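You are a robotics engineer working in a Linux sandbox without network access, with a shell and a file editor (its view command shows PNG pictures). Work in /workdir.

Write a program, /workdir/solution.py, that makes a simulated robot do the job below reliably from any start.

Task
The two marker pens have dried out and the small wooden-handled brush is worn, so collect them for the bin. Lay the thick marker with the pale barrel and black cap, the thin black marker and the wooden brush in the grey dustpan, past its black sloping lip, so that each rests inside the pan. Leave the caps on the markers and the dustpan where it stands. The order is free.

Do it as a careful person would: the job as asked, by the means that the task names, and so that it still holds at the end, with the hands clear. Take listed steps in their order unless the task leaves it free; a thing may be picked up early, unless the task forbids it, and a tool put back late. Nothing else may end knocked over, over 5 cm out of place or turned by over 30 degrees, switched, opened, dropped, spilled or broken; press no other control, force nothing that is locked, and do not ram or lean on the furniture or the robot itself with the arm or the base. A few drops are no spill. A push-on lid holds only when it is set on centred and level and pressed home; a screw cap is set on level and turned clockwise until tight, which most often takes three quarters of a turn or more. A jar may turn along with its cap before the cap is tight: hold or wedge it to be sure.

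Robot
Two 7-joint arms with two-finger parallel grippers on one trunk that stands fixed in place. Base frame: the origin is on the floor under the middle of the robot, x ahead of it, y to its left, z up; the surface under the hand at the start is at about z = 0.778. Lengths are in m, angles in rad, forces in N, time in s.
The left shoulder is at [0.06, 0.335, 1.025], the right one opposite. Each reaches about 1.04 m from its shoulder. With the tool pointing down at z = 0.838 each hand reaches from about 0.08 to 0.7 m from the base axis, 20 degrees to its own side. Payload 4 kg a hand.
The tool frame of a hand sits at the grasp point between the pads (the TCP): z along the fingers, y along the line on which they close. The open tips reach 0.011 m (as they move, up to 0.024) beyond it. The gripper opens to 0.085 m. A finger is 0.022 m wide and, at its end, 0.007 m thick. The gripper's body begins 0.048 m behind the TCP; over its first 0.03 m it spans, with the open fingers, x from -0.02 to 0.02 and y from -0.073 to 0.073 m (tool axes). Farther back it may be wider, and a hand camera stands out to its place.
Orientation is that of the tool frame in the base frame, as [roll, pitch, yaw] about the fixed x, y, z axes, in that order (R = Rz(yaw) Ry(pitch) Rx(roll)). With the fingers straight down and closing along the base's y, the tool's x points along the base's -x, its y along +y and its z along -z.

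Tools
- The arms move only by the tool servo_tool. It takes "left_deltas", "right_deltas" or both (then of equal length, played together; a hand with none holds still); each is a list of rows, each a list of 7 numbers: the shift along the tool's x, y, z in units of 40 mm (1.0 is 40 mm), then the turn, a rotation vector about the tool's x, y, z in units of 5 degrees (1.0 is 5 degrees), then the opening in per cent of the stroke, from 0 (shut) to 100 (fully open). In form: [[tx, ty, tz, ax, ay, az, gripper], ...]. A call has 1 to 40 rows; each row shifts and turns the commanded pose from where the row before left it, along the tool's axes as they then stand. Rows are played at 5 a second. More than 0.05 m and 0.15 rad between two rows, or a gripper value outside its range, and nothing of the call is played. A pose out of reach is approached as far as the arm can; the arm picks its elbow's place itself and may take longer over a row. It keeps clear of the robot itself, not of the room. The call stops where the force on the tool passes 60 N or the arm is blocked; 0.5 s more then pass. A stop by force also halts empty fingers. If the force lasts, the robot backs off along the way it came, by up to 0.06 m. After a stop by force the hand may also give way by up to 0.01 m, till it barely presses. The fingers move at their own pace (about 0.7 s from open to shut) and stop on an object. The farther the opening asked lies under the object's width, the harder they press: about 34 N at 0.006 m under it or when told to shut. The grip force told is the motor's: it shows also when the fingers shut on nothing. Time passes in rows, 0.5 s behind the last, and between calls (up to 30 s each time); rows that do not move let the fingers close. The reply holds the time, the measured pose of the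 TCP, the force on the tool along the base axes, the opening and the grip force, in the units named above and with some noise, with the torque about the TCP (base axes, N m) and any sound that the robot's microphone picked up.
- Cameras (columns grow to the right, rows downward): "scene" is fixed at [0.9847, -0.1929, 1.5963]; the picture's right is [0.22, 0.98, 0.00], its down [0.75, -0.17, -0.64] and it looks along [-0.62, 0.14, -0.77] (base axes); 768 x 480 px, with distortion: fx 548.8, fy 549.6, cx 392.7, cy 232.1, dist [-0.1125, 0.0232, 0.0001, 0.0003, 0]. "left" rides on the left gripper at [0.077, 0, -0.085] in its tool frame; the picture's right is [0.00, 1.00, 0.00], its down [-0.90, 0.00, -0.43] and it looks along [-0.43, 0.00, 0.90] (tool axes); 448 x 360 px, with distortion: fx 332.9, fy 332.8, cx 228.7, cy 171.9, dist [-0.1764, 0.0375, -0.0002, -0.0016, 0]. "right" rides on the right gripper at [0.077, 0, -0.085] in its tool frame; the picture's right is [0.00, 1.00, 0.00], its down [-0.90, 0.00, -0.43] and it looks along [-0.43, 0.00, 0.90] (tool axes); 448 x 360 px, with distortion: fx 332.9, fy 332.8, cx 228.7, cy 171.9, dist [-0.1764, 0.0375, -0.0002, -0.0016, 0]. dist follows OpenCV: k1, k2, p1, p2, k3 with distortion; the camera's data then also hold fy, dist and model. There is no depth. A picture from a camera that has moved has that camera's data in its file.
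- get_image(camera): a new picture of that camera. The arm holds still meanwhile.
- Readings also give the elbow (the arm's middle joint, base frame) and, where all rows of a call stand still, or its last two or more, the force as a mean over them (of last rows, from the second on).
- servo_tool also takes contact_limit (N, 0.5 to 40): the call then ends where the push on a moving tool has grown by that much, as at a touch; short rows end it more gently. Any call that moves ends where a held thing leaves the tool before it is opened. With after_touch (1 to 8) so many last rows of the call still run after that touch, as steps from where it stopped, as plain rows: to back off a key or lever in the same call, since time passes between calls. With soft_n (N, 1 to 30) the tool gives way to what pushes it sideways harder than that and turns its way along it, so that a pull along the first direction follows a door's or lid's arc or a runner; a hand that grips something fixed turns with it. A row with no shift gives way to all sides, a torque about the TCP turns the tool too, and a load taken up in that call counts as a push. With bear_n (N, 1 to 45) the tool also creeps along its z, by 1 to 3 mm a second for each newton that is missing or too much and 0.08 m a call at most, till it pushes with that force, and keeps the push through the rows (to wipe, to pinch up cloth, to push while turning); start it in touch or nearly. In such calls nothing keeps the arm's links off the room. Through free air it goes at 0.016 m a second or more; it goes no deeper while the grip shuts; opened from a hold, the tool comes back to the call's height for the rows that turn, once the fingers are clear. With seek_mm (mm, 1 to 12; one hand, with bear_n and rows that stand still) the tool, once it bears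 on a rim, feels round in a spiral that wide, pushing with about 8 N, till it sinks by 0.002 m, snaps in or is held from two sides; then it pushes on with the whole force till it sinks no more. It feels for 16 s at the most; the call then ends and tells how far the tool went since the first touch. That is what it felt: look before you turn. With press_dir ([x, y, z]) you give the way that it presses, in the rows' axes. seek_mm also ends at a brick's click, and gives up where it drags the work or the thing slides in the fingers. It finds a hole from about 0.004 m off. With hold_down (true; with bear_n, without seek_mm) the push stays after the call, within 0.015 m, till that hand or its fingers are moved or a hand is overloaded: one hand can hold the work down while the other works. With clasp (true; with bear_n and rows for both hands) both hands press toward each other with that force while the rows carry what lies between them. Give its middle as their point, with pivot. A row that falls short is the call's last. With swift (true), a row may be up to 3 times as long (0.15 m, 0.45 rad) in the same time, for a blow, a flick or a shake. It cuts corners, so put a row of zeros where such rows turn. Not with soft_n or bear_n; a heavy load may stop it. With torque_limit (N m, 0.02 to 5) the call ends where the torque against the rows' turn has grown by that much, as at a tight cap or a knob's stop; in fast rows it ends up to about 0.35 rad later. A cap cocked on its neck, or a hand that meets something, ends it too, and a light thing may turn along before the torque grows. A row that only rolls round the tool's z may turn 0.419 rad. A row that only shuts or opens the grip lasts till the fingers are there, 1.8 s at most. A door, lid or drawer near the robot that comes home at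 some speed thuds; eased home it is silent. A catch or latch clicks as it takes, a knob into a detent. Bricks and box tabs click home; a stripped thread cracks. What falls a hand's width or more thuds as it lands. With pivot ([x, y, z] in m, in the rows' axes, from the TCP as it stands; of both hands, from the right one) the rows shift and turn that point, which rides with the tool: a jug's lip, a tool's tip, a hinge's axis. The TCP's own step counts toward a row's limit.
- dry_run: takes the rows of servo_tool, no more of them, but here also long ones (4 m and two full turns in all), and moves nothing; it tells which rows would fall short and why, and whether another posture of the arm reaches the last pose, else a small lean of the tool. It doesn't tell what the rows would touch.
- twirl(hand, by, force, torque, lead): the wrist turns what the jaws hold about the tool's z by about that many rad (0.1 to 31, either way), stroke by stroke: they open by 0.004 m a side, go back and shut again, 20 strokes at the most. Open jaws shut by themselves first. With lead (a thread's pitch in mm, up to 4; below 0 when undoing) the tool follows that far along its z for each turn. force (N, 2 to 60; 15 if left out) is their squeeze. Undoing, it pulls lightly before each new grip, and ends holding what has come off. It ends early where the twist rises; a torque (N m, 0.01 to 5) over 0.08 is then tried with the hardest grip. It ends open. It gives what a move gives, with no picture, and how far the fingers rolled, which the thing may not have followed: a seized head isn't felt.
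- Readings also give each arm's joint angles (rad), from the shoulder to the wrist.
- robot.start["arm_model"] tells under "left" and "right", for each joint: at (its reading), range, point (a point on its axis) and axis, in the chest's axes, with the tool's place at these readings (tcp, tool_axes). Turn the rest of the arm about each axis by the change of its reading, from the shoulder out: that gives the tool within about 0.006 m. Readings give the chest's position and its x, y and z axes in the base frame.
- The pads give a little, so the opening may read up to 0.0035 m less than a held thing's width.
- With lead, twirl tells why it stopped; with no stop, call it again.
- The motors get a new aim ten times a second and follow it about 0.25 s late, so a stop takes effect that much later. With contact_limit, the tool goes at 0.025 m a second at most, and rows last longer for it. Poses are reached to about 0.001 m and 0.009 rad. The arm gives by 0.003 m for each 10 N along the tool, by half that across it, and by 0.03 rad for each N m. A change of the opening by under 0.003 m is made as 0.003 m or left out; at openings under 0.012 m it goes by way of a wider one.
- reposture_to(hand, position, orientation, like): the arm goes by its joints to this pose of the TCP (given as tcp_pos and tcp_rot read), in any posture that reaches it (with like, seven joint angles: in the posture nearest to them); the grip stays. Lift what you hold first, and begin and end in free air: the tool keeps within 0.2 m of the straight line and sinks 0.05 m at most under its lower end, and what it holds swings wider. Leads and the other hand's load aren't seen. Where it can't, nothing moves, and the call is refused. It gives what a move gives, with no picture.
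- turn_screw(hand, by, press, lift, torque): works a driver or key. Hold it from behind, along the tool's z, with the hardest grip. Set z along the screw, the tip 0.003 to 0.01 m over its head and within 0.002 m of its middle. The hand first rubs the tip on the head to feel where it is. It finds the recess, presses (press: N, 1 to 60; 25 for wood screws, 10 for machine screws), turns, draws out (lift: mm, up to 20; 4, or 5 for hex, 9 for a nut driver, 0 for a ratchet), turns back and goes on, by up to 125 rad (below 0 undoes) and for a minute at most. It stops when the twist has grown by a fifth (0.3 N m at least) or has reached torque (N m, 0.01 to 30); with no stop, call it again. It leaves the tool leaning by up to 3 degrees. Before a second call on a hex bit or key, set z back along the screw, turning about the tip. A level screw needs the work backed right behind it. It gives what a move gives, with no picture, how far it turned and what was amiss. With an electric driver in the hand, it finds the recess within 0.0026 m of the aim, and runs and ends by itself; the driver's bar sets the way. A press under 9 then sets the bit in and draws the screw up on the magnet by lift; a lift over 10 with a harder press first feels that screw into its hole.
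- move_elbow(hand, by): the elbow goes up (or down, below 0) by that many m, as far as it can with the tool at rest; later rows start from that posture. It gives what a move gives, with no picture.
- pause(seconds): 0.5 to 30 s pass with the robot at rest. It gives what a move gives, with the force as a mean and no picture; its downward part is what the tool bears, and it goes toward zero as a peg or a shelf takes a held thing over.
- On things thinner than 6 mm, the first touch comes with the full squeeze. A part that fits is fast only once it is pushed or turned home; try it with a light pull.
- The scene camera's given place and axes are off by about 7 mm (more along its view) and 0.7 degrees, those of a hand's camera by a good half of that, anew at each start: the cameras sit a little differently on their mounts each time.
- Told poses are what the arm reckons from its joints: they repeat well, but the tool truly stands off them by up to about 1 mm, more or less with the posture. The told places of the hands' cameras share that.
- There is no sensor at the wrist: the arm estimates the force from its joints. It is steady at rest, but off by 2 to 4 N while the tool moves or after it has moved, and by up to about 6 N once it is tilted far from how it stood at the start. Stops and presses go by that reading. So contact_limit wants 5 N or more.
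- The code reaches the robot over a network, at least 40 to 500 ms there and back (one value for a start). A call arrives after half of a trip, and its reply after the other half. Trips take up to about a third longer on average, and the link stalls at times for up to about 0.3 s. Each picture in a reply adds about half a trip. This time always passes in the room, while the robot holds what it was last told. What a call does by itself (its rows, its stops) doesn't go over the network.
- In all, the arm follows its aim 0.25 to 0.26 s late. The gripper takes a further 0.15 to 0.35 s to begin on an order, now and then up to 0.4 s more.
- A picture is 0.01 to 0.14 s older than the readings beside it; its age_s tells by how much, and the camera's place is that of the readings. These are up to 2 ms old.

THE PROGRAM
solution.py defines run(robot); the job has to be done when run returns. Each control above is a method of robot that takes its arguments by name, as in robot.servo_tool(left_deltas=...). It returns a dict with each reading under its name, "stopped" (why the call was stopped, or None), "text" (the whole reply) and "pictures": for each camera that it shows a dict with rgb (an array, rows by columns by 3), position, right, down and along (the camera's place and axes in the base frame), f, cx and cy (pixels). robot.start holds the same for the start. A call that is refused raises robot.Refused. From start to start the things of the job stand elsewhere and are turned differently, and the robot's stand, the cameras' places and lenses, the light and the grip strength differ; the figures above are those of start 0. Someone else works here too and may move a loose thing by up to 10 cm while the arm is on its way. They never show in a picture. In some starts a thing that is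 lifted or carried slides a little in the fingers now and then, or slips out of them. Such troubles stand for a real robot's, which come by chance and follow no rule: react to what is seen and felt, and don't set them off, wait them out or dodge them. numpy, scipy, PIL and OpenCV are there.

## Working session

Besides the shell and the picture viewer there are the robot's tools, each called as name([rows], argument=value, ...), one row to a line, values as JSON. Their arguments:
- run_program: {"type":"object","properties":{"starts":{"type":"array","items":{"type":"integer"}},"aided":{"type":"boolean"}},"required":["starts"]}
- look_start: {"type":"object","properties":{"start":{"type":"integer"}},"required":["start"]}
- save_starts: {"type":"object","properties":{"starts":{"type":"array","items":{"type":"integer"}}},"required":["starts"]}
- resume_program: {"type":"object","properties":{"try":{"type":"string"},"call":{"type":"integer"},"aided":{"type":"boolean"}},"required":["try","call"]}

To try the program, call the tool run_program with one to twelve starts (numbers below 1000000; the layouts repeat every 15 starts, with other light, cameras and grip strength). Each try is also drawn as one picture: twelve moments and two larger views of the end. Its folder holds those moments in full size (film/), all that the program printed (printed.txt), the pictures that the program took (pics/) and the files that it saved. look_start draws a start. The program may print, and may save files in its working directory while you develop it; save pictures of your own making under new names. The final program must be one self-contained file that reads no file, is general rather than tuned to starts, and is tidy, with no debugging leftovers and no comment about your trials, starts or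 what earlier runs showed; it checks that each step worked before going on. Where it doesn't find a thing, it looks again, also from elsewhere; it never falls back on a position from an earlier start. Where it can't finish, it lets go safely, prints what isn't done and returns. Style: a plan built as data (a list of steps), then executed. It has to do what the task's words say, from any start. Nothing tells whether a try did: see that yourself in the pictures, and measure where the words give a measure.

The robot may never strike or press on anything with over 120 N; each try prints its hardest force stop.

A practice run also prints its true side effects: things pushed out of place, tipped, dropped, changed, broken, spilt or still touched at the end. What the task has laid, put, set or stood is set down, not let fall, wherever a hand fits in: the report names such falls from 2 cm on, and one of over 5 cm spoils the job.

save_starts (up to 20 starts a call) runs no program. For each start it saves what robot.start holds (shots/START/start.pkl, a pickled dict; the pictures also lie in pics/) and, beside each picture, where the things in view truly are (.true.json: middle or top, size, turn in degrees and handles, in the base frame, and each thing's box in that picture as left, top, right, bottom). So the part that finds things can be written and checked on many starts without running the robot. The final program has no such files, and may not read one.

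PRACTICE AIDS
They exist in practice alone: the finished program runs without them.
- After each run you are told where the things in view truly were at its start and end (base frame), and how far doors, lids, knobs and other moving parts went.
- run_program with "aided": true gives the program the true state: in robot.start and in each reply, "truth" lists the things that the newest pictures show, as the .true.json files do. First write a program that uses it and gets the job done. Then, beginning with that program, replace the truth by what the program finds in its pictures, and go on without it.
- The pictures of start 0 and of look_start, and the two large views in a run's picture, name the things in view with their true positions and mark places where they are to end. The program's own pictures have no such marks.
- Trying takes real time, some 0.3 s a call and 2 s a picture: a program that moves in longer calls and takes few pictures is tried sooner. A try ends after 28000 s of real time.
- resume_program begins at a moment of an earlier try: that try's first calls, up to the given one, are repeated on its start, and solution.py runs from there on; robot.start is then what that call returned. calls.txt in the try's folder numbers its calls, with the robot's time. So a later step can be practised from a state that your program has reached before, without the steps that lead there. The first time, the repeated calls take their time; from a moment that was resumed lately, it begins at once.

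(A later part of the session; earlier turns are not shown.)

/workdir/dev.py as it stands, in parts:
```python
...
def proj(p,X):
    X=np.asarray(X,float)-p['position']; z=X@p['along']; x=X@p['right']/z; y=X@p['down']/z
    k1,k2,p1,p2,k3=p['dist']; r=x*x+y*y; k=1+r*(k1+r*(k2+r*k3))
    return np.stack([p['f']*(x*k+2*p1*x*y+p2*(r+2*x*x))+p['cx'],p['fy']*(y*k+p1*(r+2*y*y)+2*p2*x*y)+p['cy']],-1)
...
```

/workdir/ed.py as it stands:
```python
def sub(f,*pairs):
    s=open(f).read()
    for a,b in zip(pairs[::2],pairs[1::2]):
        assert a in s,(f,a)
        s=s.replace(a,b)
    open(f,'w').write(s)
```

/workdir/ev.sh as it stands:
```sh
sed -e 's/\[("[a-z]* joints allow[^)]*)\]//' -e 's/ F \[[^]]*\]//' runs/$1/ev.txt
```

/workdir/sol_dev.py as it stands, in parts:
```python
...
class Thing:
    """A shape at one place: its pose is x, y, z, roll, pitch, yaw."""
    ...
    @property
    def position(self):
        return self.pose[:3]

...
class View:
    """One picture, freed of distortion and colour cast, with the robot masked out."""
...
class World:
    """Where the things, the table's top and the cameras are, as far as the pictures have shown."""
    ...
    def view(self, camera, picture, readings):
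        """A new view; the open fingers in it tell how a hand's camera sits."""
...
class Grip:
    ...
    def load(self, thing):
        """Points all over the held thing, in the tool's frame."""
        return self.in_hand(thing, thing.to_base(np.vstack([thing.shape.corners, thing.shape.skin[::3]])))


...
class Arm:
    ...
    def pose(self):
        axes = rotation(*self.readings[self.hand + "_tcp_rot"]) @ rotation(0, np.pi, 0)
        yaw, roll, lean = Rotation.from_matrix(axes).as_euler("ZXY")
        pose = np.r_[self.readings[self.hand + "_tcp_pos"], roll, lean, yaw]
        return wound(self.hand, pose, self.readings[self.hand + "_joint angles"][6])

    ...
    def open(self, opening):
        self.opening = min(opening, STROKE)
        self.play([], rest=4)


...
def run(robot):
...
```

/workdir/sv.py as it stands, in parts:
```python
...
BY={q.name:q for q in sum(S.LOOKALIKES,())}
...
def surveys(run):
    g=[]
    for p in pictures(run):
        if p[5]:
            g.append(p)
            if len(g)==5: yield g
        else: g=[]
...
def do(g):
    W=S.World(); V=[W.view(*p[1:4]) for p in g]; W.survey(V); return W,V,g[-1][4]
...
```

run_program(starts=[120,121,122,123,124,125,126,127], aided=true)

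```text
start 120: the program ran to its end; ended at 549 s after 240 calls; force stops 0; side effects: none; picture: runs/016_start120/film.png
truly, at the start (base frame, m): thick marker middle [0.664, 0.07, 0.791], turned 2.0 degrees; dustpan top [0.437, -0.348, 0.789], turned 172.0 degrees; thin marker middle [0.67, 0.148, 0.789], turned -128.0 degrees; suede brush middle [0.399, 0.02, 0.797], turned -101.0 degrees; flask cap middle [0.681, 0.286, 0.988], turned -95.0 degrees; bottle cap middle [0.688, 0.19, 0.955], turned -95.0 degrees; mobile phone middle [0.517, 0.176, 0.788], turned -79.0 degrees; vacuum flask middle [0.681, 0.286, 0.88], turned -95.0 degrees; drinking bottle middle [0.688, 0.19, 0.869], turned -95.0 degrees; thin marker cap middle [0.631, 0.18, 0.79], turned -128.0 degrees; earbud case lid middle [0.615, 0.106, 0.801], turned to -0.0 degrees (shut 0.0, open 105.0); earbud case middle [0.615, 0.106, 0.79], turned -95.0 degrees; thick marker cap middle [0.662, 0.119, 0.792], turned 2.0 degrees; dustpan middle [0.474, -0.354, 0.815], turned 172.0 degrees; peanut middle [0.768, 0.164, 0.79], turned -65.0 degrees; peanut middle [0.774, 0.225, 0.79], turned 44.0 degrees
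truly, at the end (base frame, m): thick marker middle [0.453, -0.358, 0.795], turned -8.0 degrees; dustpan top [0.437, -0.348, 0.789], turned 172.0 degrees; thin marker middle [0.423, -0.352, 0.793], turned 171.0 degrees; suede brush middle [0.384, -0.343, 0.802], turned -99.0 degrees; dustpan middle [0.474, -0.354, 0.815], turned 172.0 degrees; thick marker cap middle [0.461, -0.309, 0.794], turned -8.0 degrees; thin marker cap middle [0.429, -0.302, 0.793], turned 171.0 degrees; flask cap middle [0.681, 0.286, 0.988], turned -95.0 degrees; bottle cap middle [0.688, 0.19, 0.955], turned -95.0 degrees; top boot upper from the left pile of two middle [0.425, -0.642, 0.859]; bottom boot upper from the left pile of two middle [0.426, -0.643, 0.85]; tie cord middle [0.588, -0.545, 0.777]; vacuum flask middle [0.681, 0.286, 0.88], turned -95.0 degrees; drinking bottle middle [0.688, 0.19, 0.869], turned -95.0 degrees; mobile phone middle [0.517, 0.176, 0.788], turned -79.0 degrees; innermost boot upper from the row middle [0.778, -0.432, 0.828]
truly, parts that move: earbud case lid turns from 0 (shut) to 105 (open) degrees: -0 at the start, -0 to -0 on the way, -0 at the end
carry: TEST DROP
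carry: TEST DROP
carry: stopped in row 9 (left hand): the held thing left the tool; the commanded pose is now the measured one
carry: TEST DROP
carry: TEST DROP
Both markers and the brush lie in the dustpan.

start 121: the program ran to its end; ended at 1086 s after 357 calls; force stops 0; side effects: none; picture: runs/016_start121/film.png
truly, at the start (base frame, m): thick marker middle [0.711, 0.055, 0.788], turned 1.0 degrees; dustpan top [0.439, -0.233, 0.786], turned 84.0 degrees; thin marker middle [0.719, 0.134, 0.786], turned -129.0 degrees; suede brush middle [0.473, 0.03, 0.794], turned 154.0 degrees; dustpan middle [0.435, -0.271, 0.812], turned 84.0 degrees; mobile phone middle [0.566, 0.164, 0.785], turned -80.0 degrees; flask cap middle [0.732, 0.271, 0.985], turned -96.0 degrees; bottle cap middle [0.738, 0.175, 0.952], turned -96.0 degrees; single boot upper from beside the row middle [0.758, -0.121, 0.834]; earbud case lid middle [0.663, 0.092, 0.798], turned to -0.0 degrees (shut 0.0, open 105.0); vacuum flask middle [0.732, 0.271, 0.877], turned -96.0 degrees; drinking bottle middle [0.738, 0.175, 0.866], turned -96.0 degrees; thin marker cap middle [0.68, 0.166, 0.787], turned -129.0 degrees; earbud case middle [0.663, 0.092, 0.787], turned -96.0 degrees; thick marker cap middle [0.71, 0.105, 0.789], turned 1.0 degrees; tie cord middle [0.623, -0.558, 0.774]
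truly, at the end (base frame, m): thick marker middle [0.468, -0.122, 0.792], turned 87.0 degrees; dustpan top [0.439, -0.234, 0.786], turned 83.0 degrees; thin marker middle [0.444, -0.223, 0.79], turned -97.0 degrees; suede brush middle [0.447, -0.184, 0.799], turned 173.0 degrees; dustpan middle [0.435, -0.272, 0.812], turned 83.0 degrees; thin marker cap middle [0.393, -0.219, 0.79], turned -97.0 degrees; thick marker cap middle [0.517, -0.124, 0.791], turned 87.0 degrees; single boot upper from beside the row middle [0.758, -0.121, 0.834]; tie cord middle [0.623, -0.558, 0.774]
truly, parts that move: earbud case lid turns from 0 (shut) to 105 (open) degrees: -0 at the start, -0 to -0 on the way, -0 at the end
carry: TEST DROP
carry: TEST DROP
reach: the thick marker is nowhere to be seen
carry: TEST DROP
carry: TEST DROP
carry: TEST DROP
carry: TEST DROP
reach: the thick marker is nowhere to be seen
reach: the thick marker is nowhere to be seen
Not in the dustpan: thick marker.

start 122: the program ran to its end; ended at 579 s after 216 calls; force stops 0; side effects: none; picture: runs/016_start122/film.png
truly, at the start (base frame, m): thick marker middle [0.654, 0.114, 0.785], turned 5.0 degrees; dustpan top [0.37, -0.137, 0.783], turned 104.0 degrees; thin marker middle [0.655, 0.193, 0.783], turned -125.0 degrees; suede brush middle [0.456, 0.108, 0.792], turned -2.0 degrees; dustpan middle [0.379, -0.173, 0.809], turned 104.0 degrees; flask cap middle [0.658, 0.331, 0.982], turned -92.0 degrees; bottle cap middle [0.671, 0.236, 0.95], turned -92.0 degrees; single boot upper from beside the row middle [0.714, -0.058, 0.831]; mobile phone middle [0.501, 0.212, 0.782], turned -76.0 degrees; drinking bottle middle [0.671, 0.236, 0.864], turned -92.0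 degrees; earbud case lid middle [0.603, 0.148, 0.796], turned to -0.0 degrees (shut 0.0, open 105.0); vacuum flask middle [0.658, 0.331, 0.875], turned -92.0 degrees; thin marker cap middle [0.614, 0.223, 0.784], turned -125.0 degrees; earbud case middle [0.603, 0.147, 0.784], turned -92.0 degrees; thick marker cap middle [0.649, 0.164, 0.786], turned 5.0 degrees; innermost boot upper from the row middle [0.796, -0.38, 0.822]
truly, at the end (base frame, m): thick marker middle [0.368, -0.156, 0.789], turned 105.0 degrees; dustpan top [0.37, -0.137, 0.783], turned 104.0 degrees; thin marker middle [0.361, -0.127, 0.787], turned 104.0 degrees; suede brush middle [0.355, -0.087, 0.796], turned 14.0 degrees; dustpan middle [0.38, -0.173, 0.809], turned 104.0 degrees; thick marker cap middle [0.416, -0.144, 0.79], turned 105.0 degrees; thin marker cap middle [0.409, -0.113, 0.787], turned 104.0 degrees; flask cap middle [0.658, 0.331, 0.982], turned -92.0 degrees; bottle cap middle [0.671, 0.236, 0.95], turned -92.0 degrees; vacuum flask middle [0.658, 0.331, 0.875], turned -92.0 degrees; drinking bottle middle [0.671, 0.236, 0.864], turned -92.0 degrees; mobile phone middle [0.501, 0.212, 0.782], turned -76.0 degrees; single boot upper from beside the row middle [0.714, -0.058, 0.831]; earbud case lid middle [0.603, 0.147, 0.796], turned to -0.0 degrees (shut 0.0, open 105.0); earbud case middle [0.603, 0.147, 0.784], turned -92.0 degrees
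truly, parts that move: earbud case lid turns from 0 (shut) to 105 (open) degrees: -0 at the start, -0 to -0 on the way, -0 at the end
carry: TEST DROP
carry: TEST DROP
carry: TEST DROP
carry: TEST DROP
carry: TEST DROP
Both markers and the brush lie in the dustpan.

start 123: the program ran to its end; ended at 928 s after 304 calls; force stops 0; side effects: none; picture: runs/016_start123/film.png
truly, at the start (base frame, m): thick marker middle [0.667, 0.094, 0.795], turned 6.0 degrees; dustpan top [0.422, -0.218, 0.793], turned 89.0 degrees; thin marker middle [0.668, 0.172, 0.793], turned -124.0 degrees; suede brush middle [0.403, 0.012, 0.802], turned 7.0 degrees; flask cap middle [0.669, 0.31, 0.992], turned -91.0 degrees; bottle cap middle [0.683, 0.215, 0.96], turned -91.0 degrees; vacuum flask middle [0.669, 0.31, 0.885], turned -91.0 degrees; drinking bottle middle [0.683, 0.215, 0.874], turned -91.0 degrees; mobile phone middle [0.513, 0.19, 0.793], turned -75.0 degrees; thin marker cap middle [0.626, 0.201, 0.795], turned -124.0 degrees; earbud case lid middle [0.616, 0.126, 0.806], turned to -0.0 degrees (shut 0.0, open 105.0); earbud case middle [0.616, 0.126, 0.794], turned -91.0 degrees; dustpan middle [0.421, -0.255, 0.819], turned 89.0 degrees; thick marker cap middle [0.662, 0.143, 0.797], turned 6.0 degrees; peanut middle [0.766, 0.256, 0.794], turned 48.0 degrees; peanut middle [0.765, 0.195, 0.794], turned -61.0 degrees
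truly, at the end (base frame, m): thick marker middle [0.482, -0.081, 0.795], turned 89.0 degrees; dustpan top [0.422, -0.218, 0.793], turned 89.0 degrees; thin marker middle [0.417, -0.207, 0.797], turned 88.0 degrees; suede brush middle [0.425, -0.166, 0.806], turned -2.0 degrees; dustpan middle [0.421, -0.255, 0.819], turned 89.0 degrees; thin marker cap middle [0.468, -0.207, 0.797], turned 88.0 degrees; thick marker cap middle [0.432, -0.079, 0.795], turned 89.0 degrees; single boot upper from beside the row middle [0.729, -0.078, 0.841]
truly, parts that move: earbud case lid turns from 0 (shut) to 105 (open) degrees: -0 at the start, -0 to -0 on the way, -0 at the end
carry: TEST DROP
reach: the thick marker is nowhere to be seen
reach: the thick marker is nowhere to be seen
carry: TEST DROP
carry: TEST DROP
carry: TEST DROP
reach: the thick marker is nowhere to be seen
reach: the thick marker is nowhere to be seen
Not in the dustpan: thick marker.

start 124: the program ran to its end; ended at 527 s after 217 calls; force stops 0; side effects: none; picture: runs/016_start124/film.png
truly, at the start (base frame, m): thick marker middle [0.635, 0.137, 0.787], turned 10.0 degrees; dustpan top [0.413, -0.273, 0.785], turned -83.0 degrees; thin marker middle [0.63, 0.215, 0.785], turned -120.0 degrees; suede brush middle [0.382, 0.036, 0.794], turned -107.0 degrees; bottle cap middle [0.643, 0.259, 0.952], turned -87.0 degrees; flask cap middle [0.622, 0.353, 0.984], turned -87.0 degrees; dustpan middle [0.409, -0.235, 0.811], turned -83.0 degrees; mobile phone middle [0.474, 0.222, 0.785], turned -71.0 degrees; earbud case lid middle [0.582, 0.166, 0.798], turned to -0.0 degrees (shut 0.0, open 105.0); drinking bottle middle [0.643, 0.259, 0.866], turned -87.0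 degrees; earbud case middle [0.582, 0.165, 0.786], turned -87.0 degrees; thin marker cap middle [0.587, 0.241, 0.787], turned -120.0 degrees; vacuum flask middle [0.622, 0.353, 0.877], turned -87.0 degrees; thick marker cap middle [0.626, 0.185, 0.789], turned 10.0 degrees; single boot upper from beside the row middle [0.709, -0.03, 0.833]; innermost boot upper from the row middle [0.817, -0.344, 0.824]
truly, at the end (base frame, m): thick marker middle [0.401, -0.26, 0.791], turned 98.0 degrees; dustpan top [0.413, -0.273, 0.785], turned -83.0 degrees; thin marker middle [0.427, -0.287, 0.789], turned -83.0 degrees; suede brush middle [0.407, -0.329, 0.798], turned -173.0 degrees; dustpan middle [0.409, -0.236, 0.811], turned -83.0 degrees; thick marker cap middle [0.45, -0.254, 0.792], turned 98.0 degrees; thin marker cap middle [0.478, -0.282, 0.789], turned -83.0 degrees; top boot upper from the left pile of two middle [0.496, -0.602, 0.855]; bottom boot upper from the left pile of two middle [0.497, -0.602, 0.846]; tie cord middle [0.644, -0.483, 0.773]; flask cap middle [0.622, 0.353, 0.984], turned -87.0 degrees; single boot upper from beside the row middle [0.709, -0.03, 0.833]
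truly, parts that move: earbud case lid turns from 0 (shut) to 105 (open) degrees: -0 at the start, -0 to -0 on the way, -0 at the end
carry: TEST DROP
carry: TEST DROP
carry: TEST DROP
carry: TEST DROP
carry: TEST DROP
Both markers and the brush lie in the dustpan.

start 125: the program ran to its end; ended at 618 s after 248 calls; force stops 0; side effects: none; picture: runs/016_start125/film.png
truly, at the start (base frame, m): thick marker middle [0.655, 0.169, 0.795], turned 9.0 degrees; dustpan top [0.446, -0.201, 0.793], turned -10.0 degrees; thin marker middle [0.652, 0.248, 0.793], turned -121.0 degrees; suede brush middle [0.468, 0.086, 0.802], turned -161.0 degrees; flask cap middle [0.646, 0.385, 0.992], turned -89.0 degrees; bottle cap middle [0.665, 0.291, 0.96], turned -89.0 degrees; dustpan middle [0.409, -0.195, 0.819], turned -10.0 degrees; mobile phone middle [0.496, 0.257, 0.792], turned -73.0 degrees; vacuum flask middle [0.646, 0.385, 0.885], turned -89.0 degrees; drinking bottle middle [0.665, 0.291, 0.874], turned -89.0 degrees; thin marker cap middle [0.609, 0.275, 0.794], turned -121.0 degrees; earbud case lid middle [0.602, 0.199, 0.806], turned to -0.0 degrees (shut 0.0, open 105.0); earbud case middle [0.602, 0.199, 0.794], turned -89.0 degrees; thick marker cap middle [0.647, 0.218, 0.796], turned 9.0 degrees; single boot upper from beside the row middle [0.725, 0.001, 0.841]; innermost boot upper from the row middle [0.827, -0.315, 0.832]
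truly, at the end (base frame, m): thick marker middle [0.429, -0.206, 0.799], turned -10.0 degrees; dustpan top [0.447, -0.201, 0.793], turned -10.0 degrees; thin marker middle [0.461, -0.212, 0.797], turned -10.0 degrees; suede brush middle [0.5, -0.211, 0.806], turned -101.0 degrees; dustpan middle [0.41, -0.195, 0.819], turned -10.0 degrees; thick marker cap middle [0.439, -0.157, 0.799], turned -10.0 degrees; thin marker cap middle [0.47, -0.162, 0.798], turned -10.0 degrees; flask cap middle [0.646, 0.385, 0.992], turned -89.0 degrees; single boot upper from beside the row middle [0.725, 0.001, 0.841]; tie cord middle [0.652, -0.451, 0.781]; top boot upper from the left pile of two middle [0.501, -0.566, 0.863]; bottom boot upper from the left pile of two middle [0.503, -0.566, 0.854]; innermost boot upper from the row middle [0.827, -0.315, 0.832]; second boot upper from the row middle [0.838, -0.316, 0.844]
truly, parts that move: earbud case lid turns from 0 (shut) to 105 (open) degrees: -0 at the start, -0 to -0 on the way, -0 at the end
carry: TEST DROP
carry: TEST DROP
carry: TEST DROP
carry: TEST DROP
carry: TEST DROP
carry: TEST DROP
Both markers and the brush lie in the dustpan.

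start 126: the program ran to its end; ended at 576 s after 235 calls; force stops 0; side effects: none; picture: runs/016_start126/film.png
truly, at the start (base frame, m): thick marker middle [0.717, 0.142, 0.779], turned 8.0 degrees; dustpan top [0.483, -0.178, 0.777], turned 91.0 degrees; thin marker middle [0.714, 0.22, 0.777], turned -122.0 degrees; suede brush middle [0.578, 0.063, 0.786], turned 99.0 degrees; dustpan middle [0.483, -0.216, 0.804], turned 91.0 degrees; flask cap middle [0.71, 0.358, 0.976], turned -89.0 degrees; bottle cap middle [0.728, 0.264, 0.944], turned -89.0 degrees; mobile phone middle [0.559, 0.232, 0.777], turned -73.0 degrees; vacuum flask middle [0.71, 0.358, 0.869], turned -89.0 degrees; earbud case lid middle [0.664, 0.172, 0.79], turned to -0.0 degrees (shut 0.0, open 105.0); drinking bottle middle [0.728, 0.264, 0.858], turned -89.0 degrees; thin marker cap middle [0.672, 0.248, 0.779], turned -122.0 degrees; earbud case middle [0.664, 0.172, 0.778], turned -89.0 degrees
truly, at the end (base frame, m): thick marker middle [0.476, -0.198, 0.783], turned -90.0 degrees; dustpan top [0.483, -0.179, 0.777], turned 91.0 degrees; thin marker middle [0.48, -0.166, 0.781], turned 90.0 degrees; suede brush middle [0.484, -0.127, 0.79], turned -179.0 degrees; dustpan middle [0.483, -0.216, 0.804], turned 91.0 degrees; thick marker cap middle [0.526, -0.199, 0.783], turned -90.0 degrees; thin marker cap middle [0.531, -0.165, 0.781], turned 90.0 degrees; flask cap middle [0.71, 0.358, 0.976], turned -89.0 degrees; bottle cap middle [0.728, 0.264, 0.944], turned -89.0 degrees; vacuum flask middle [0.71, 0.358, 0.869], turned -89.0 degrees; mobile phone middle [0.559, 0.232, 0.777], turned -73.0 degrees; single boot upper from beside the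 row middle [0.785, -0.028, 0.825]; drinking bottle middle [0.728, 0.264, 0.858], turned -89.0 degrees; earbud case lid middle [0.664, 0.172, 0.79], turned to -0.0 degrees (shut 0.0, open 105.0); earbud case middle [0.664, 0.172, 0.778], turned -89.0 degrees
truly, parts that move: earbud case lid turns from 0 (shut) to 105 (open) degrees: -0 at the start, -0 to -0 on the way, -0 at the end
carry: TEST DROP
carry: TEST DROP
carry: TEST DROP
carry: TEST DROP
carry: TEST DROP
carry: TEST DROP
Both markers and the brush lie in the dustpan.

start 127: the program ran to its end; ended at 740 s after 297 calls; force stops 0; side effects: none; picture: runs/016_start127/film.png
truly, at the start (base frame, m): thick marker middle [0.729, 0.105, 0.782], turned 4.0 degrees; dustpan top [0.489, -0.255, 0.78], turned -92.0 degrees; thin marker middle [0.733, 0.184, 0.78], turned -126.0 degrees; suede brush middle [0.485, 0.093, 0.789], turned 170.0 degrees; flask cap middle [0.739, 0.321, 0.979], turned -94.0 degrees; bottle cap middle [0.75, 0.226, 0.947], turned -94.0 degrees; mobile phone middle [0.579, 0.207, 0.78], turned -78.0 degrees; vacuum flask middle [0.739, 0.321, 0.872], turned -94.0 degrees; drinking bottle middle [0.75, 0.226, 0.861], turned -94.0 degrees; earbud case lid middle [0.679, 0.139, 0.793], turned to -0.0 degrees (shut 0.0, open 105.0); dustpan middle [0.49, -0.217, 0.807], turned -92.0 degrees; thin marker cap middle [0.692, 0.214, 0.782], turned -126.0 degrees; earbud case middle [0.679, 0.139, 0.781], turned -94.0 degrees; thick marker cap middle [0.725, 0.154, 0.784], turned 4.0 degrees; peanut middle [0.83, 0.202, 0.781], turned -63.0 degrees; peanut middle [0.834, 0.263, 0.781], turned 46.0 degrees
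truly, at the end (base frame, m): thick marker middle [0.489, -0.209, 0.786], turned -85.0 degrees; dustpan top [0.489, -0.255, 0.78], turned -92.0 degrees; thin marker middle [0.493, -0.277, 0.784], turned -86.0 degrees; suede brush middle [0.487, -0.307, 0.793], turned -178.0 degrees; dustpan middle [0.49, -0.217, 0.807], turned -92.0 degrees; thin marker cap middle [0.442, -0.282, 0.784], turned -86.0 degrees; thick marker cap middle [0.538, -0.206, 0.786], turned -85.0 degrees; flask cap middle [0.739, 0.321, 0.979], turned -94.0 degrees; bottle cap middle [0.75, 0.226, 0.947], turned -94.0 degrees; vacuum flask middle [0.739, 0.321, 0.872], turned -94.0 degrees; top boot upper from the left pile of two middle [0.512, -0.614, 0.85]; tie cord middle [0.672, -0.512, 0.768]; mobile phone middle [0.579, 0.207, 0.78], turned -78.0 degrees; bottom boot upper from the left pile of two middle [0.513, -0.615, 0.841]; single boot upper from beside the row middle [0.785, -0.069, 0.828]; drinking bottle middle [0.75, 0.226, 0.861], turned -94.0 degrees
truly, parts that move: earbud case lid turns from 0 (shut) to 105 (open) degrees: -0 at the start, -0 to -0 on the way, -0 at the end
carry: TEST DROP
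carry: TEST DROP
carry: TEST DROP
carry: TEST DROP
carry: TEST DROP
grip: the fingers met something before they were round the thin marker
grip: the fingers met something before they were round the brush
grip: the right arm fell short
Both markers and the brush lie in the dustpan.
```

```bash
cd /workdir && cat > sq.sh <<'E'
for r in "$@"; do echo == $r; sh ev.sh $r | grep "truly [a-z]\|found\| move \|TROUBLE\|Error" | grep -v "TEST DROP" | sed -e 's/\(dustp\|bottl\|flask\|phone\|earbu\|brush\|thick\|thin \)\/e[0-4]\.[0-9] /+/g' -e 's/table 0.*//' -e 's/places_in_pan //' -e 's/0000000000*[0-9]//' | grep -v "found ++++++++" | cut -c1-120; done
E
sh sq.sh $(cd runs; ls -d 016*)
```

```text
== 016_start120
  40.1   move right along -0.005 w 0.0133 [180.  12.   4.] clear [6.0, 22.0]
  77.3   truly thick [ -36 -304    7] -91 p-1
 112.0   move right along -0.005 w 0.0133 [0. 0. 0.] clear [30.0, 30.0]
 157.9   truly thick [ 33 -11  11] -97 p-0
 157.9   found +++++++thick/e5.0 
 190.8   move right along -0.005 w 0.0133 [0. 0. 0.] clear [30.0, 30.0]
 234.9   move left along 0.046 w 0.0120 [ 0. 24. -4.] clear [2.0, 12.0]
 250.2   TROUBLE carry stopped in row 9 (left hand): the held thing left the tool; the commanded pose is now the measure
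 272.3   truly thin  [ -53 -394    5] -55 p-0
 304.6   move right along 0.0 w 0.0091 [0. 0. 0.] clear [30.0, 28.0]
 351.7   truly thin  [28 -9  9] -88 p-0
 378.9   move left along 0.0 w 0.0091 [ 0. 24.  0.] clear [12.0, 26.]
 437.5   move right along 0.018 w 0.0314 [0. 6. 0.] clear [30.0, 22.0]
 480.9   truly brush [ 67 -16  18] 90 p0
 508.1   move left along 0.018 w 0.0314 [180.  18.   0.] clear [12.0, 30.0]
== 016_start121
  35.0   move left along -0.005 w 0.0133 [ 0.  0. -4.] clear [6.0, 20.0]
  78.7   truly thick [155 -50   7] -76 p-0
 102.4   move left along -0.005 w 0.0133 [180.   6.   0.] clear [30.0, 30.0]
 185.2   truly thick [109 -22  12] -83 p2
 185.2   found +++++++
 185.2   TROUBLE reach the thick marker is nowhere to be seen
 263.9   truly thick [109 -22  12] -83 p2
 263.9   found +++++++
 298.4   move left along 0.046 w 0.0120 [180. -24.   0.] clear [2.0, 12.0]
 402.1   truly thin  [126  -2  18] 146 p-11
 402.1   found +++++++
 441.4   move left along 0.0 w 0.0091 [0. 0. 0.] clear [30.0, 30.0]
 527.9   truly thin  [ 73 -21  11] 119 p2
 527.9   found +++++++
 566.4   move left along 0.0 w 0.0091 [0. 0. 0.] clear [30.0, 30.0]
 610.1   move left along 0.018 w 0.0314 [0. 0. 0.] clear [30.0, 30.0]
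 698.8   truly brush [152 -10  13] 89 p0
 698.8   found +++++++
 735.6   move left along 0.018 w 0.0314 [0. 0. 0.] clear [30.0, 30.0]
 823.1   truly brush [ 59 -17  18] 98 p0
 823.1   found +++++++
 864.2   move left along 0.018 w 0.0314 [0. 0. 0.] clear [6.0, 30.0]
 893.5   TROUBLE reach the thick marker is nowhere to be seen
 964.2   truly brush [51 -2 18] 90 p0
 964.2   found +++++++
 964.2   TROUBLE reach the thick marker is nowhere to be seen
1054.4   truly brush [51 -2 18] 90 p0
1054.4   found +++++++
== 016_start122
  47.6   move left along -0.015 w 0.0132 [180.   6.   4.] clear [16.0, 18.]
 101.7   truly thick [ 69 -40  13] -63 p-4
 128.6   move left along -0.005 w 0.0133 [180.   0.   0.] clear [30.0, 30.0]
 177.0   truly thick [ 33 -31  11] -68 p-2
 203.9   move left along -0.005 w 0.0133 [180.   0.   0.] clear [30.0, 30.0]
 245.5   move left along -0.058 w 0.0087 [ 0.  0. -8.] clear [30.0, 12.0]
 291.7   truly thin  [ 228 -374    5] 31 p-1
 313.8   move left along -0.048 w 0.0088 [ 0.  0. -4.] clear [30.0, 12.0]
 366.7   truly thin  [ 146 -109    5] -79 p-0
 395.2   move left along -0.012 w 0.0090 [180.   0.   0.] clear [12.0, 26.]
 447.6   move left along 0.018 w 0.0314 [180.  12.   0.] clear [18., 30.0]
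 501.0   truly brush [59 -3 18] -89 p0
 501.0   found +++++++thin /e5.0 
 529.2   move left along 0.018 w 0.0314 [180.  12.   0.] clear [6.0, 30.0]
== 016_start123
  33.1   move left along -0.005 w 0.0133 [0. 0. 4.] clear [4.0, 28.0]
 118.2   truly thick [138 -53   7] 90 p-0
 118.2   found +++++++
 118.2   TROUBLE reach the thick marker is nowhere to be seen
 194.3   truly thick [138 -53   7] 90 p-0
 194.3   found +++++++
 194.3   TROUBLE reach the thick marker is nowhere to be seen
 270.0   truly thick [138 -53   7] 90 p-0
 270.0   found +++++++
 303.5   move left along -0.048 w 0.0088 [ 0.  0. -4.] clear [20.0, 4.0]
 391.7   truly thin  [180 -22   5] -65 p-0
 391.7   found +++++++
 429.5   move left along 0.0 w 0.0091 [0. 0. 0.] clear [12.0, 16.0]
 514.3   truly thin  [60  3  9] -74 p-0
 514.3   found +++++++
 552.0   move left along 0.0 w 0.0091 [0. 0. 0.] clear [30.0, 30.0]
 595.6   move left along 0.018 w 0.0314 [0. 0. 0.] clear [30.0, 30.0]
 681.1   truly brush [50  1 18] -94 p0
 681.1   found +++++++
 717.9   move left along 0.005 w 0.0314 [180.   6.   4.] clear [4.0, 30.0]
 745.5   TROUBLE reach the thick marker is nowhere to be seen
 813.0   truly brush [52 -2 18] -91 p0
 813.0   found +++++++
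 813.0   TROUBLE reach the thick marker is nowhere to be seen
 897.9   truly brush [52 -2 18] -91 p0
 897.9   found +++++++
== 016_start124
  34.9   move left along -0.005 w 0.0133 [ 0. -6.  0.] clear [6.0, 24.0]
  80.2   truly thick [-208  100    7] 118 p-0
 104.7   move left along -0.005 w 0.0133 [180.   6.   0.] clear [30.0, 30.0]
 147.4   truly thick [-109  137    7] 104 p-2
 170.9   move left along 0.035 w 0.0162 [ 0. -6.  0.] clear [30.0, 26.]
 211.4   move left along -0.058 w 0.0087 [ 0.  0. -8.] clear [30.0, 14.0]
 260.1   truly thin  [-126   90    5] 121 p-1
 286.3   move right along 0.058 w 0.0120 [180.  -6.   0.] clear [30.0, 30.0]
 329.7   truly thin  [11 18  9] 89 p-0
 357.4   move right along 0.058 w 0.0120 [180.   0.   0.] clear [2.0, 18.]
 403.9   move right along 0.018 w 0.0314 [0. 0. 0.] clear [30.0, 30.0]
 457.7   truly brush [60 16 18] -89 p0
 487.3   move right along 0.018 w 0.0314 [ 0. -6. -4.] clear [6.0, 30.0]
== 016_start125
  42.6   move left along -0.005 w 0.0133 [0. 0. 0.] clear [4.0, 26.]
  90.3   truly thick [158  49   7] 85 p-0
 125.1   move right along -0.005 w 0.0133 [0. 0. 0.] clear [30.0, 20.0]
 172.7   truly thick [72 13 11] 90 p-0
 198.1   move left along -0.005 w 0.0133 [0. 6. 0.] clear [30.0, 30.0]
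 236.3   move left along -0.048 w 0.0088 [ 0. -6. -4.] clear [22.0, 6.0]
 286.1   truly thin  [94 64 12] -140 p1
 311.1   move left along 0.0 w 0.0091 [ 0. 12.  0.] clear [28.0, 30.0]
 356.3   truly thin  [154  36   9] 163 p-3
 381.4   move left along 0.0 w 0.0091 [ 0. 24.  0.] clear [30.0, 30.0]
 428.2   move left along 0.018 w 0.0314 [180.  12.   0.] clear [30.0, 30.0]
 477.5   truly brush [ 76 101  18] -109 p0
 505.1   move left along 0.018 w 0.0314 [ 0. 12.  0.] clear [12.0, 16.0]
 551.0   truly brush [130  70  15] -135 p10
 579.8   move right along 0.018 w 0.0314 [ 0. 18.  0.] clear [30.0, 16.0]
== 016_start126
  41.4   move left along -0.005 w 0.0133 [0. 0. 0.] clear [4.0, 24.0]
  86.3   truly thick [ 59 -53  12] -68 p-0
 107.8   move left along -0.005 w 0.0133 [0. 0. 0.] clear [30.0, 28.0]
 149.4   truly thick [ 39 -36  12] -75 p1
 173.4   move left along -0.005 w 0.0133 [0. 0. 0.] clear [30.0, 30.0]
 211.1   move left along -0.058 w 0.0087 [ 0.  0. -8.] clear [30.0, 14.0]
 255.1   truly thin  [ 252 -202    5] -24 p-0
 255.1   found +++++++thin /e221.3 
 281.9   move left along 0.0 w 0.0091 [0. 0. 0.] clear [30.0, 20.0]
 325.7   truly thin  [ 147 -123    8] -57 p2
 351.4   move left along -0.036 w 0.0089 [180.   6.   0.] clear [10.0, 22.0]
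 396.8   move left along 0.018 w 0.0314 [0. 0. 0.] clear [30.0, 30.0]
 443.7   truly brush [121  -8  16] 66 p9
 467.5   move left along 0.018 w 0.0314 [0. 0. 0.] clear [30.0, 30.0]
 509.6   truly brush [131  -6  16] 89 p7
 534.4   move left along 0.018 w 0.0314 [180.   0.   0.] clear [30.0, 30.0]
== 016_start127
  34.9   move left along -0.015 w 0.0132 [ 0. 12. -4.] clear [10.0, 18.]
  76.5   truly thick [-296  162    7] -156 p-0
  98.0   move left along -0.005 w 0.0133 [0. 6. 0.] clear [30.0, 30.0]
 141.9   truly thick [-132  103    7] -110 p-0
 167.6   move right along 0.035 w 0.0162 [180.   0.  -4.] clear [30.0, 12.0]
 220.9   move left along 0.046 w 0.0120 [ 0. 30. -4.] clear [2.0, 12.0]
 268.0   truly thin  [-169   94    5] -119 p-0
 299.0   move right along 0.0 w 0.0091 [0. 0. 0.] clear [30.0, 26.]
 342.0   truly thin  [50  7  9] -89 p-0
 372.0   move right along 0.0 w 0.0091 [0. 0. 0.] clear [30.0, 30.0]
 422.2   move right along 0.018 w 0.0314 [0. 0. 0.] clear [30.0, 30.0]
 471.0   truly brush [15  1 24] -96 p49
 471.0   found +++++brush/e7.5 +thin /e684.1 
 506.4   move right along -0.024 w 0.0090 [ 0. -6.  0.] clear [-2.0, 30.0]
 514.8   TROUBLE grip the fingers met something before they were round the thin marker
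 538.1   truly thin  [31  2  9] -72 p-0
 538.1   found +++++brush/e7.5 +thin /e684.1 
 570.2   move right along 0.018 w 0.0314 [0. 0. 0.] clear [16.0, 16.0]
 580.2   TROUBLE grip the fingers met something before they were round the brush
 604.4   truly brush [16  1 18] -96 p0
 604.4   found +++++++thin /e684.9 
 636.0   move right along 0.045 w 0.0314 [ 0.  0. -4.] clear [6.0, 22.0]
 691.4   move right along 0.0 w 0.0091 [0. 0. 0.] clear [-2.0, 16.0]
 695.7   TROUBLE grip the right arm fell short
 722.7   truly thin  [22  0  9] -84 p-0
```

```bash
cd /workdir && cat > cs.py <<'E'
from sv import *
# RUN:survey:name -> crops in the five views round the true place and, if elsewhere, the found one
ims=[]
def crop(p,c,tag):
    i,cam,pic,rd,T,_=p; u,v=proj(pic,c); s=np.clip(.11*pic['f']/np.linalg.norm(c-pic['position']),40,200)
    if not(0<u<pic['rgb'].shape[1] and 0<v<pic['rgb'].shape[0]): return
    im=cv2.warpAffine(pic['rgb'][:,:,::-1],np.array([[s/110,0,u-s],[0,s/110,v-s]]),(220,220),flags=cv2.INTER_CUBIC|cv2.WARP_INVERSE_MAP); cv2.putText(im,'%s %s'%(tag,cam),(0,12),0,.45,(0,0,255)); ims.append(im)
for a in sys.argv[1:]:
    run,k,n,*f=a.split(':'); g=list(surveys(run))[int(k)]; n=[q for q in BY if q.startswith(n)][0]
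    for p in g: crop(p,g[-1][4][n][:3],run[-3:]+':'+k)
    if f:
        W,V,T=do(g); t=W.things[BY[n]]; print(a,t.pose.round(3),[(s.view.camera,round(s.score,2),round(s.likeness,2),round(s.edges.visible,2)) for s in t.sightings])
        for p in g: crop(p,t.position,'found')
while len(ims)%6: ims.append(ims[0]*0)
cv2.imwrite('v/a.png',np.vstack([np.hstack(ims[i:i+6]) for i in range(0,len(ims),6)]))
E
python cs.py 016_start121:2:thick 016_start123:1:thick 016_start127:5:thin:f 016_start127:7:thin 016_start121:4:thin 016_start125:3:thin 2>&1 | tail -3 | cut -c1-300; sh ev.sh 016_start127 | awk '$1>500 && $1<520 || $1>575 && $1<581 || $1>685 && $1<697' | cut -c1-200
```

```text
016_start127:5:thin:f [0.58  0.173 0.781 0.    0.    0.232] [('left', np.float64(0.7), np.float32(0.95), np.float64(1.0)), ('left', np.float64(0.7), np.float32(0.94), np.float64(1.0))]
 500.9      servo r 12 [0.3993, -0.0265, 1.0623] g 0.0203 0.0 q [0.4, 0.5, -0.5, 1.3, 0.1, 1.5, 2.2]  
 500.9    look scene #197 dustp 0.97/1.0/e1.6 bottl 0.98/1.0/e0.6 flask 0.77/0.8/e1.4 phone 1.00/0.8/e3.0 earbu 0.99/1.0/e1.8 brush 1.00/1.0/e8.9 thick 0.96/1.0/e2.8 LOST:thin  cpu 0.6
 506.4      servo r 19 [0.5527, 0.1668, 0.8516] g 0.0203 0.1 q [0.7, 1.1, -0.4, 0.7, 0.4, 1.3, 2.4]  
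 506.4    look scene #199 dustp 0.97/1.0/e1.6 bottl 0.98/1.0/e0.2 flask 0.77/0.8/e1.0 phone 0.94/0.6/e2.8 earbu 1.00/1.0/e1.8 brush 1.00/1.0/e8.8 thick 0.95/1.0/e2.8 LOST:thin  cpu 0.6
 506.4    look right #200 phone 1.00/0.5/e1.4 thin  0.68/1.0/e685.4 cpu 0.3
 506.4   move right places_in_pan along -0.024 w 0.0090 [ 0. -6.  0.] clear [-2.0, 30.0]
 506.4 GRIP thin marker call 201
 509.7      servo r 4 [0.5546, 0.1678, 0.8261] g 0.0203 0.0 q [0.7, 1.1, -0.4, 0.8, 0.4, 1.2, 2.4]  
 509.7    look right #202 phone 1.00/0.6/e1.7 thin  0.69/1.0/e685.6 cpu 0.3
 511.4      servo r 2 [0.5555, 0.1682, 0.8218] g 0.0203 0.2 q [0.7, 1.1, -0.4, 0.7, 0.4, 1.2, 2.4]  
 514.8      servo r 21 [0.5546, 0.1687, 0.809] g 0.0203 0.1 q [0.7, 1.1, -0.4, 0.8, 0.5, 1.2, 2.4] stopped in row 14 (right hand): the force on the tool changed by as much as was asked; the commanded 
 514.8   TROUBLE grip the fingers met something before they were round the thin marker
 514.8 FREE_HAND call 205
 575.2      servo r 2 [0.4643, -0.273, 0.839] g 0.0432 0.0 q [0.2, 0.5, 0.0, 1.9, -0.0, 0.7, -0.2]  
 580.2      servo r 32 [0.465, -0.2725, 0.8118] g 0.0432 0.0 q [0.2, 0.6, 0.0, 2.0, -0.0, 0.6, -0.2] stopped in row 21 (right hand): the force on the tool changed by as much as was asked; the commande
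 580.2    MOVED brush [ 0.489 -0.27   0.799  3.002  0.855] [ 0.489 -0.271  0.793  3.002  0.   ]
 580.2   TROUBLE grip the fingers met something before they were round the brush
 580.2 FREE_HAND call 229
 686.5      servo r 11 [0.3602, -0.4411, 1.0298] g 0.0216 0.1 q [-0.5, 0.1, -0.2, 1.9, 0.0, 1.2, 1.2]  
 686.5    look scene #270 dustp 0.97/1.0/e1.4 bottl 0.98/1.0/e0.6 flask 0.77/0.8/e1.5 phone 1.00/1.0/e1.1 earbu 1.00/1.0/e1.6 brush 0.99/1.0/e4.2 thick 0.96/1.0/e2.6 thin  1.00/1.0/e2.5 cpu 0.4
 691.4      servo r 17 [0.4857, -0.2785, 0.8527] g 0.0216 0.1 q [0.0, 0.5, -0.1, 1.8, 0.1, 0.8, -0.1]  
 691.4    look scene #272 dustp 0.98/0.7/e1.6 bottl 0.98/1.0/e0.5 flask 0.77/0.8/e1.0 phone 1.00/1.0/e1.2 earbu 0.99/1.0/e1.6 brush 0.93/0.5/e4.3 thick 1.00/0.5/e3.0 thin  0.93/0.5/e3.3 cpu 0.3
 691.4    look right #273 brush 0.94/0.7/e1.9 LOST:thick thin  0.93/1.0/e4.1 cpu 0.5
 691.4   move right places_in_pan along 0.0 w 0.0091 [0. 0. 0.] clear [-2.0, 16.0]
 691.4 GRIP thin marker call 274
 694.6      servo r 4 [0.4858, -0.2798, 0.8308] g 0.0216 0.7 q [0.0, 0.6, -0.1, 1.9, 0.1, 0.7, -0.1]  
 695.7      servo r 2 [0.4891, -0.2794, 0.8308] g 0.0216 0.7 q [0.0, 0.6, -0.1, 1.9, 0.1, 0.7, -0.1]  
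 695.7   TROUBLE grip the right arm fell short
 695.7 FREE_HAND call 276
```

View /workdir/v/a.png

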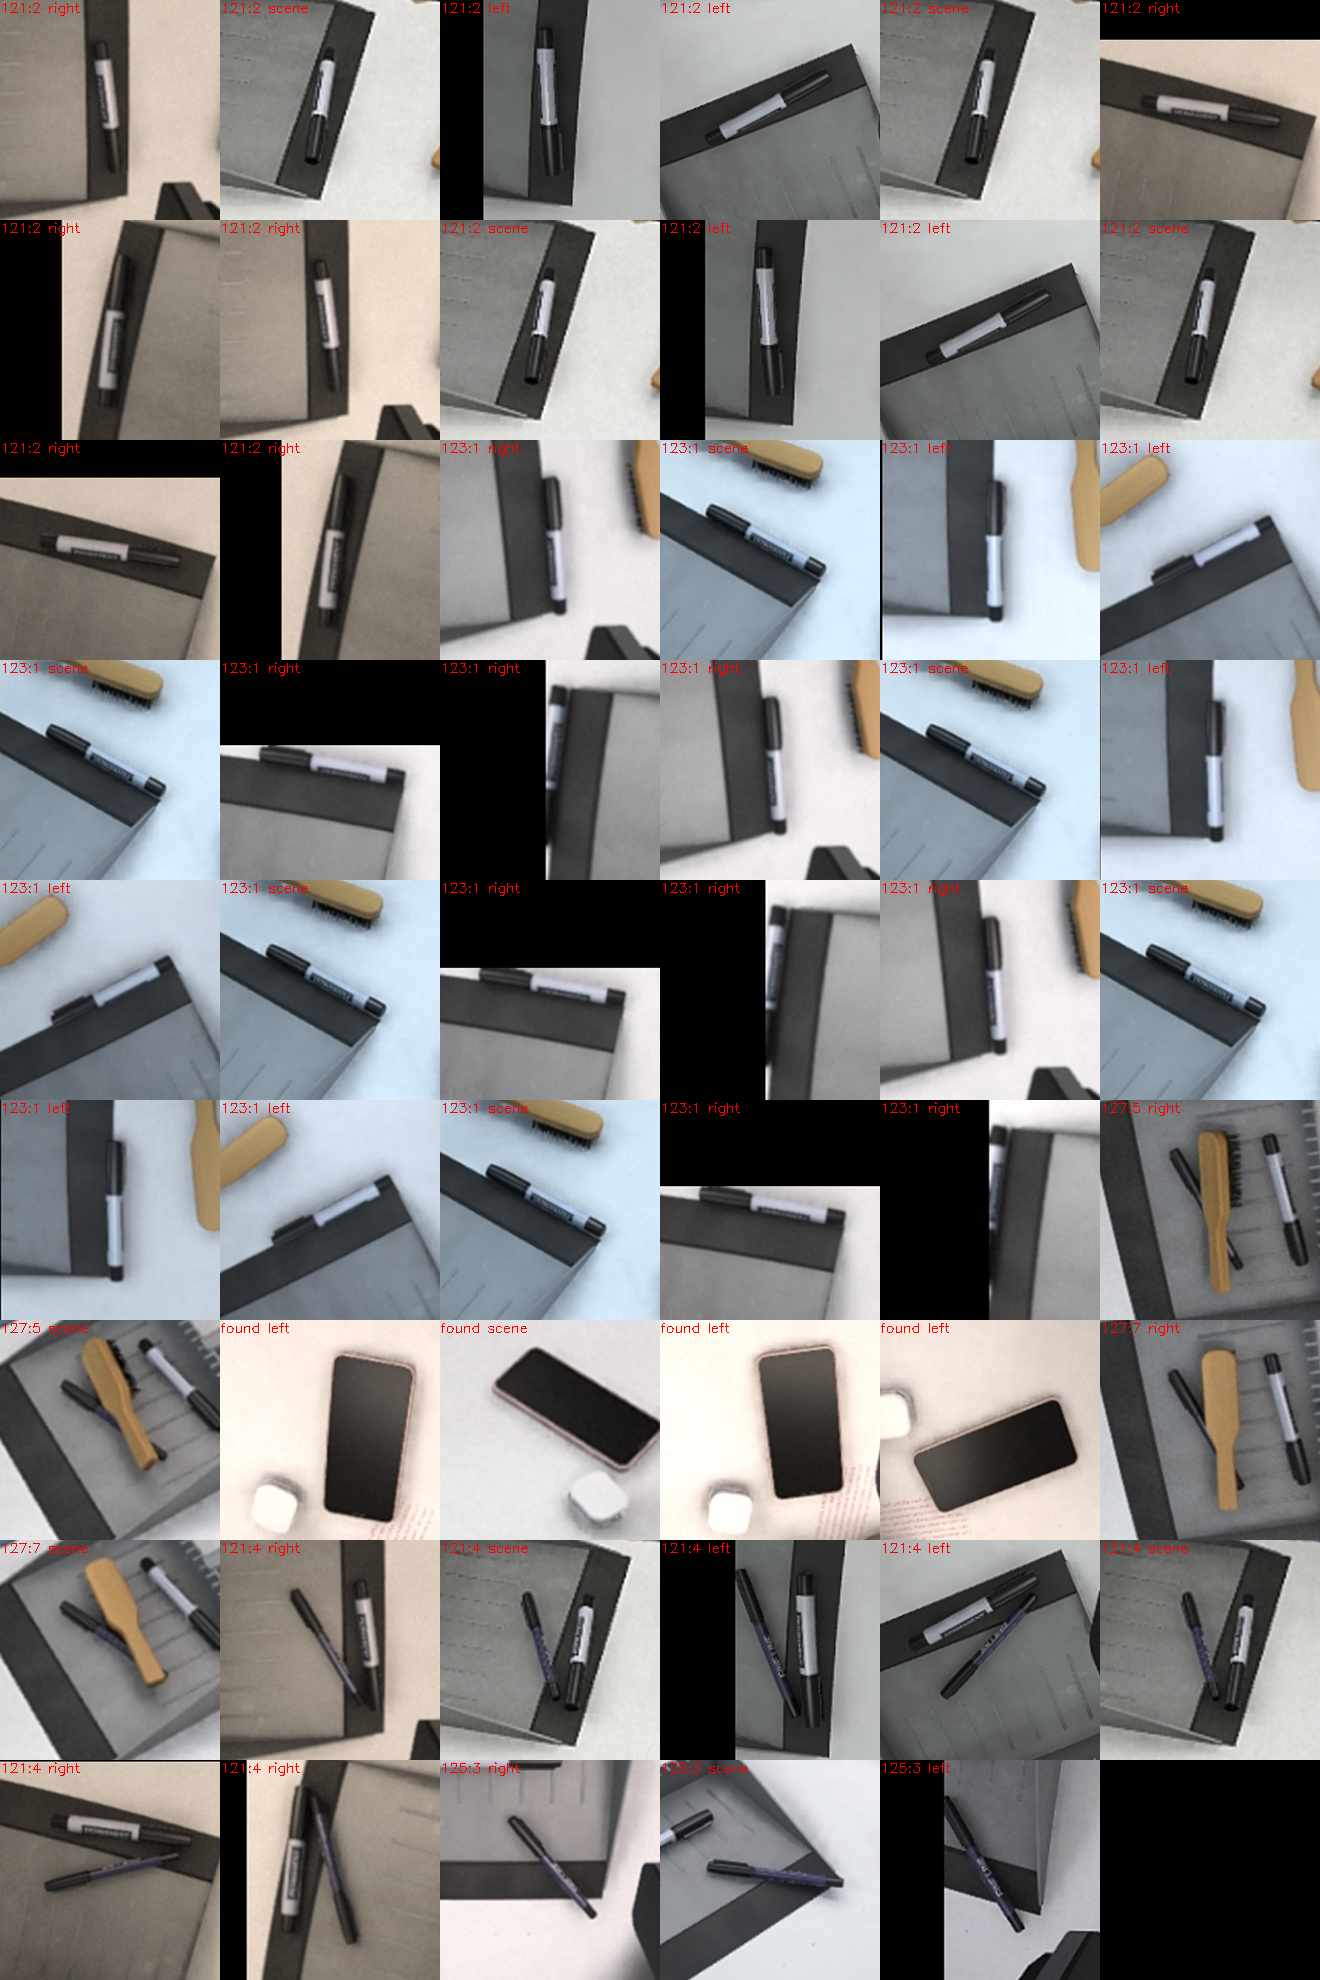

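```bash
cd /workdir && python - <<'E'
from ed import sub
sub('sv.py','if len(g)==5: yield g','if len(g)==5: yield list(g)')
E
cat > t15.py <<'E'
# cache of replayed worlds for all surveys + float patches round the true markers
from sv import *
from multiprocessing import Pool
import os
def one(run):
    cv2.setNumThreads(1); out=[]; last=None
    for k,g in enumerate(surveys(run)):
        T=g[-1][4]; key=np.concatenate([T[q.name][:3] for q in S.WANTED])
        if last is not None and abs(key-last).max()<.003: continue
        last=key; f=f'v/c_{run}_{k}.pkl'
        if not os.path.exists(f):
            W,V,T=do(g); pickle.dump((g,W.table,W.mounts,{q.name:t.pose for q,t in W.things.items()}),open(f,'wb'))
def cached(f):
    g,table,mounts,P=pickle.load(open(f,'rb')); W=S.World(); W.table=table; W.mounts=mounts
    V=[S.View(p[1],p[2],p[3],mounts[p[1]],table,None) for p in g]; W.things={BY[n]:S.Thing(BY[n],p) for n,p in P.items()}
    return W,V,g[-1][4]
def truly(q,T): v=T[q.name]; return S.Thing(q,np.r_[v[:3],0,v[4],v[3]])
if __name__=='__main__':
    Pool(2).map(one,[r[5:] for g in sys.argv[1:] for r in sorted(glob.glob('runs/'+g))],1)
E
time python t15.py '016*' 011_start107 009_start108 011_start108 011_start109 012_start105 012_start109 2>&1 | tail -3; ls v/c_* | wc -l; du -sh v runs
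```

```text
70
223M	v
2.9G	runs
real	5m13.292s
user	10m2.750s
sys	0m0.941s
```

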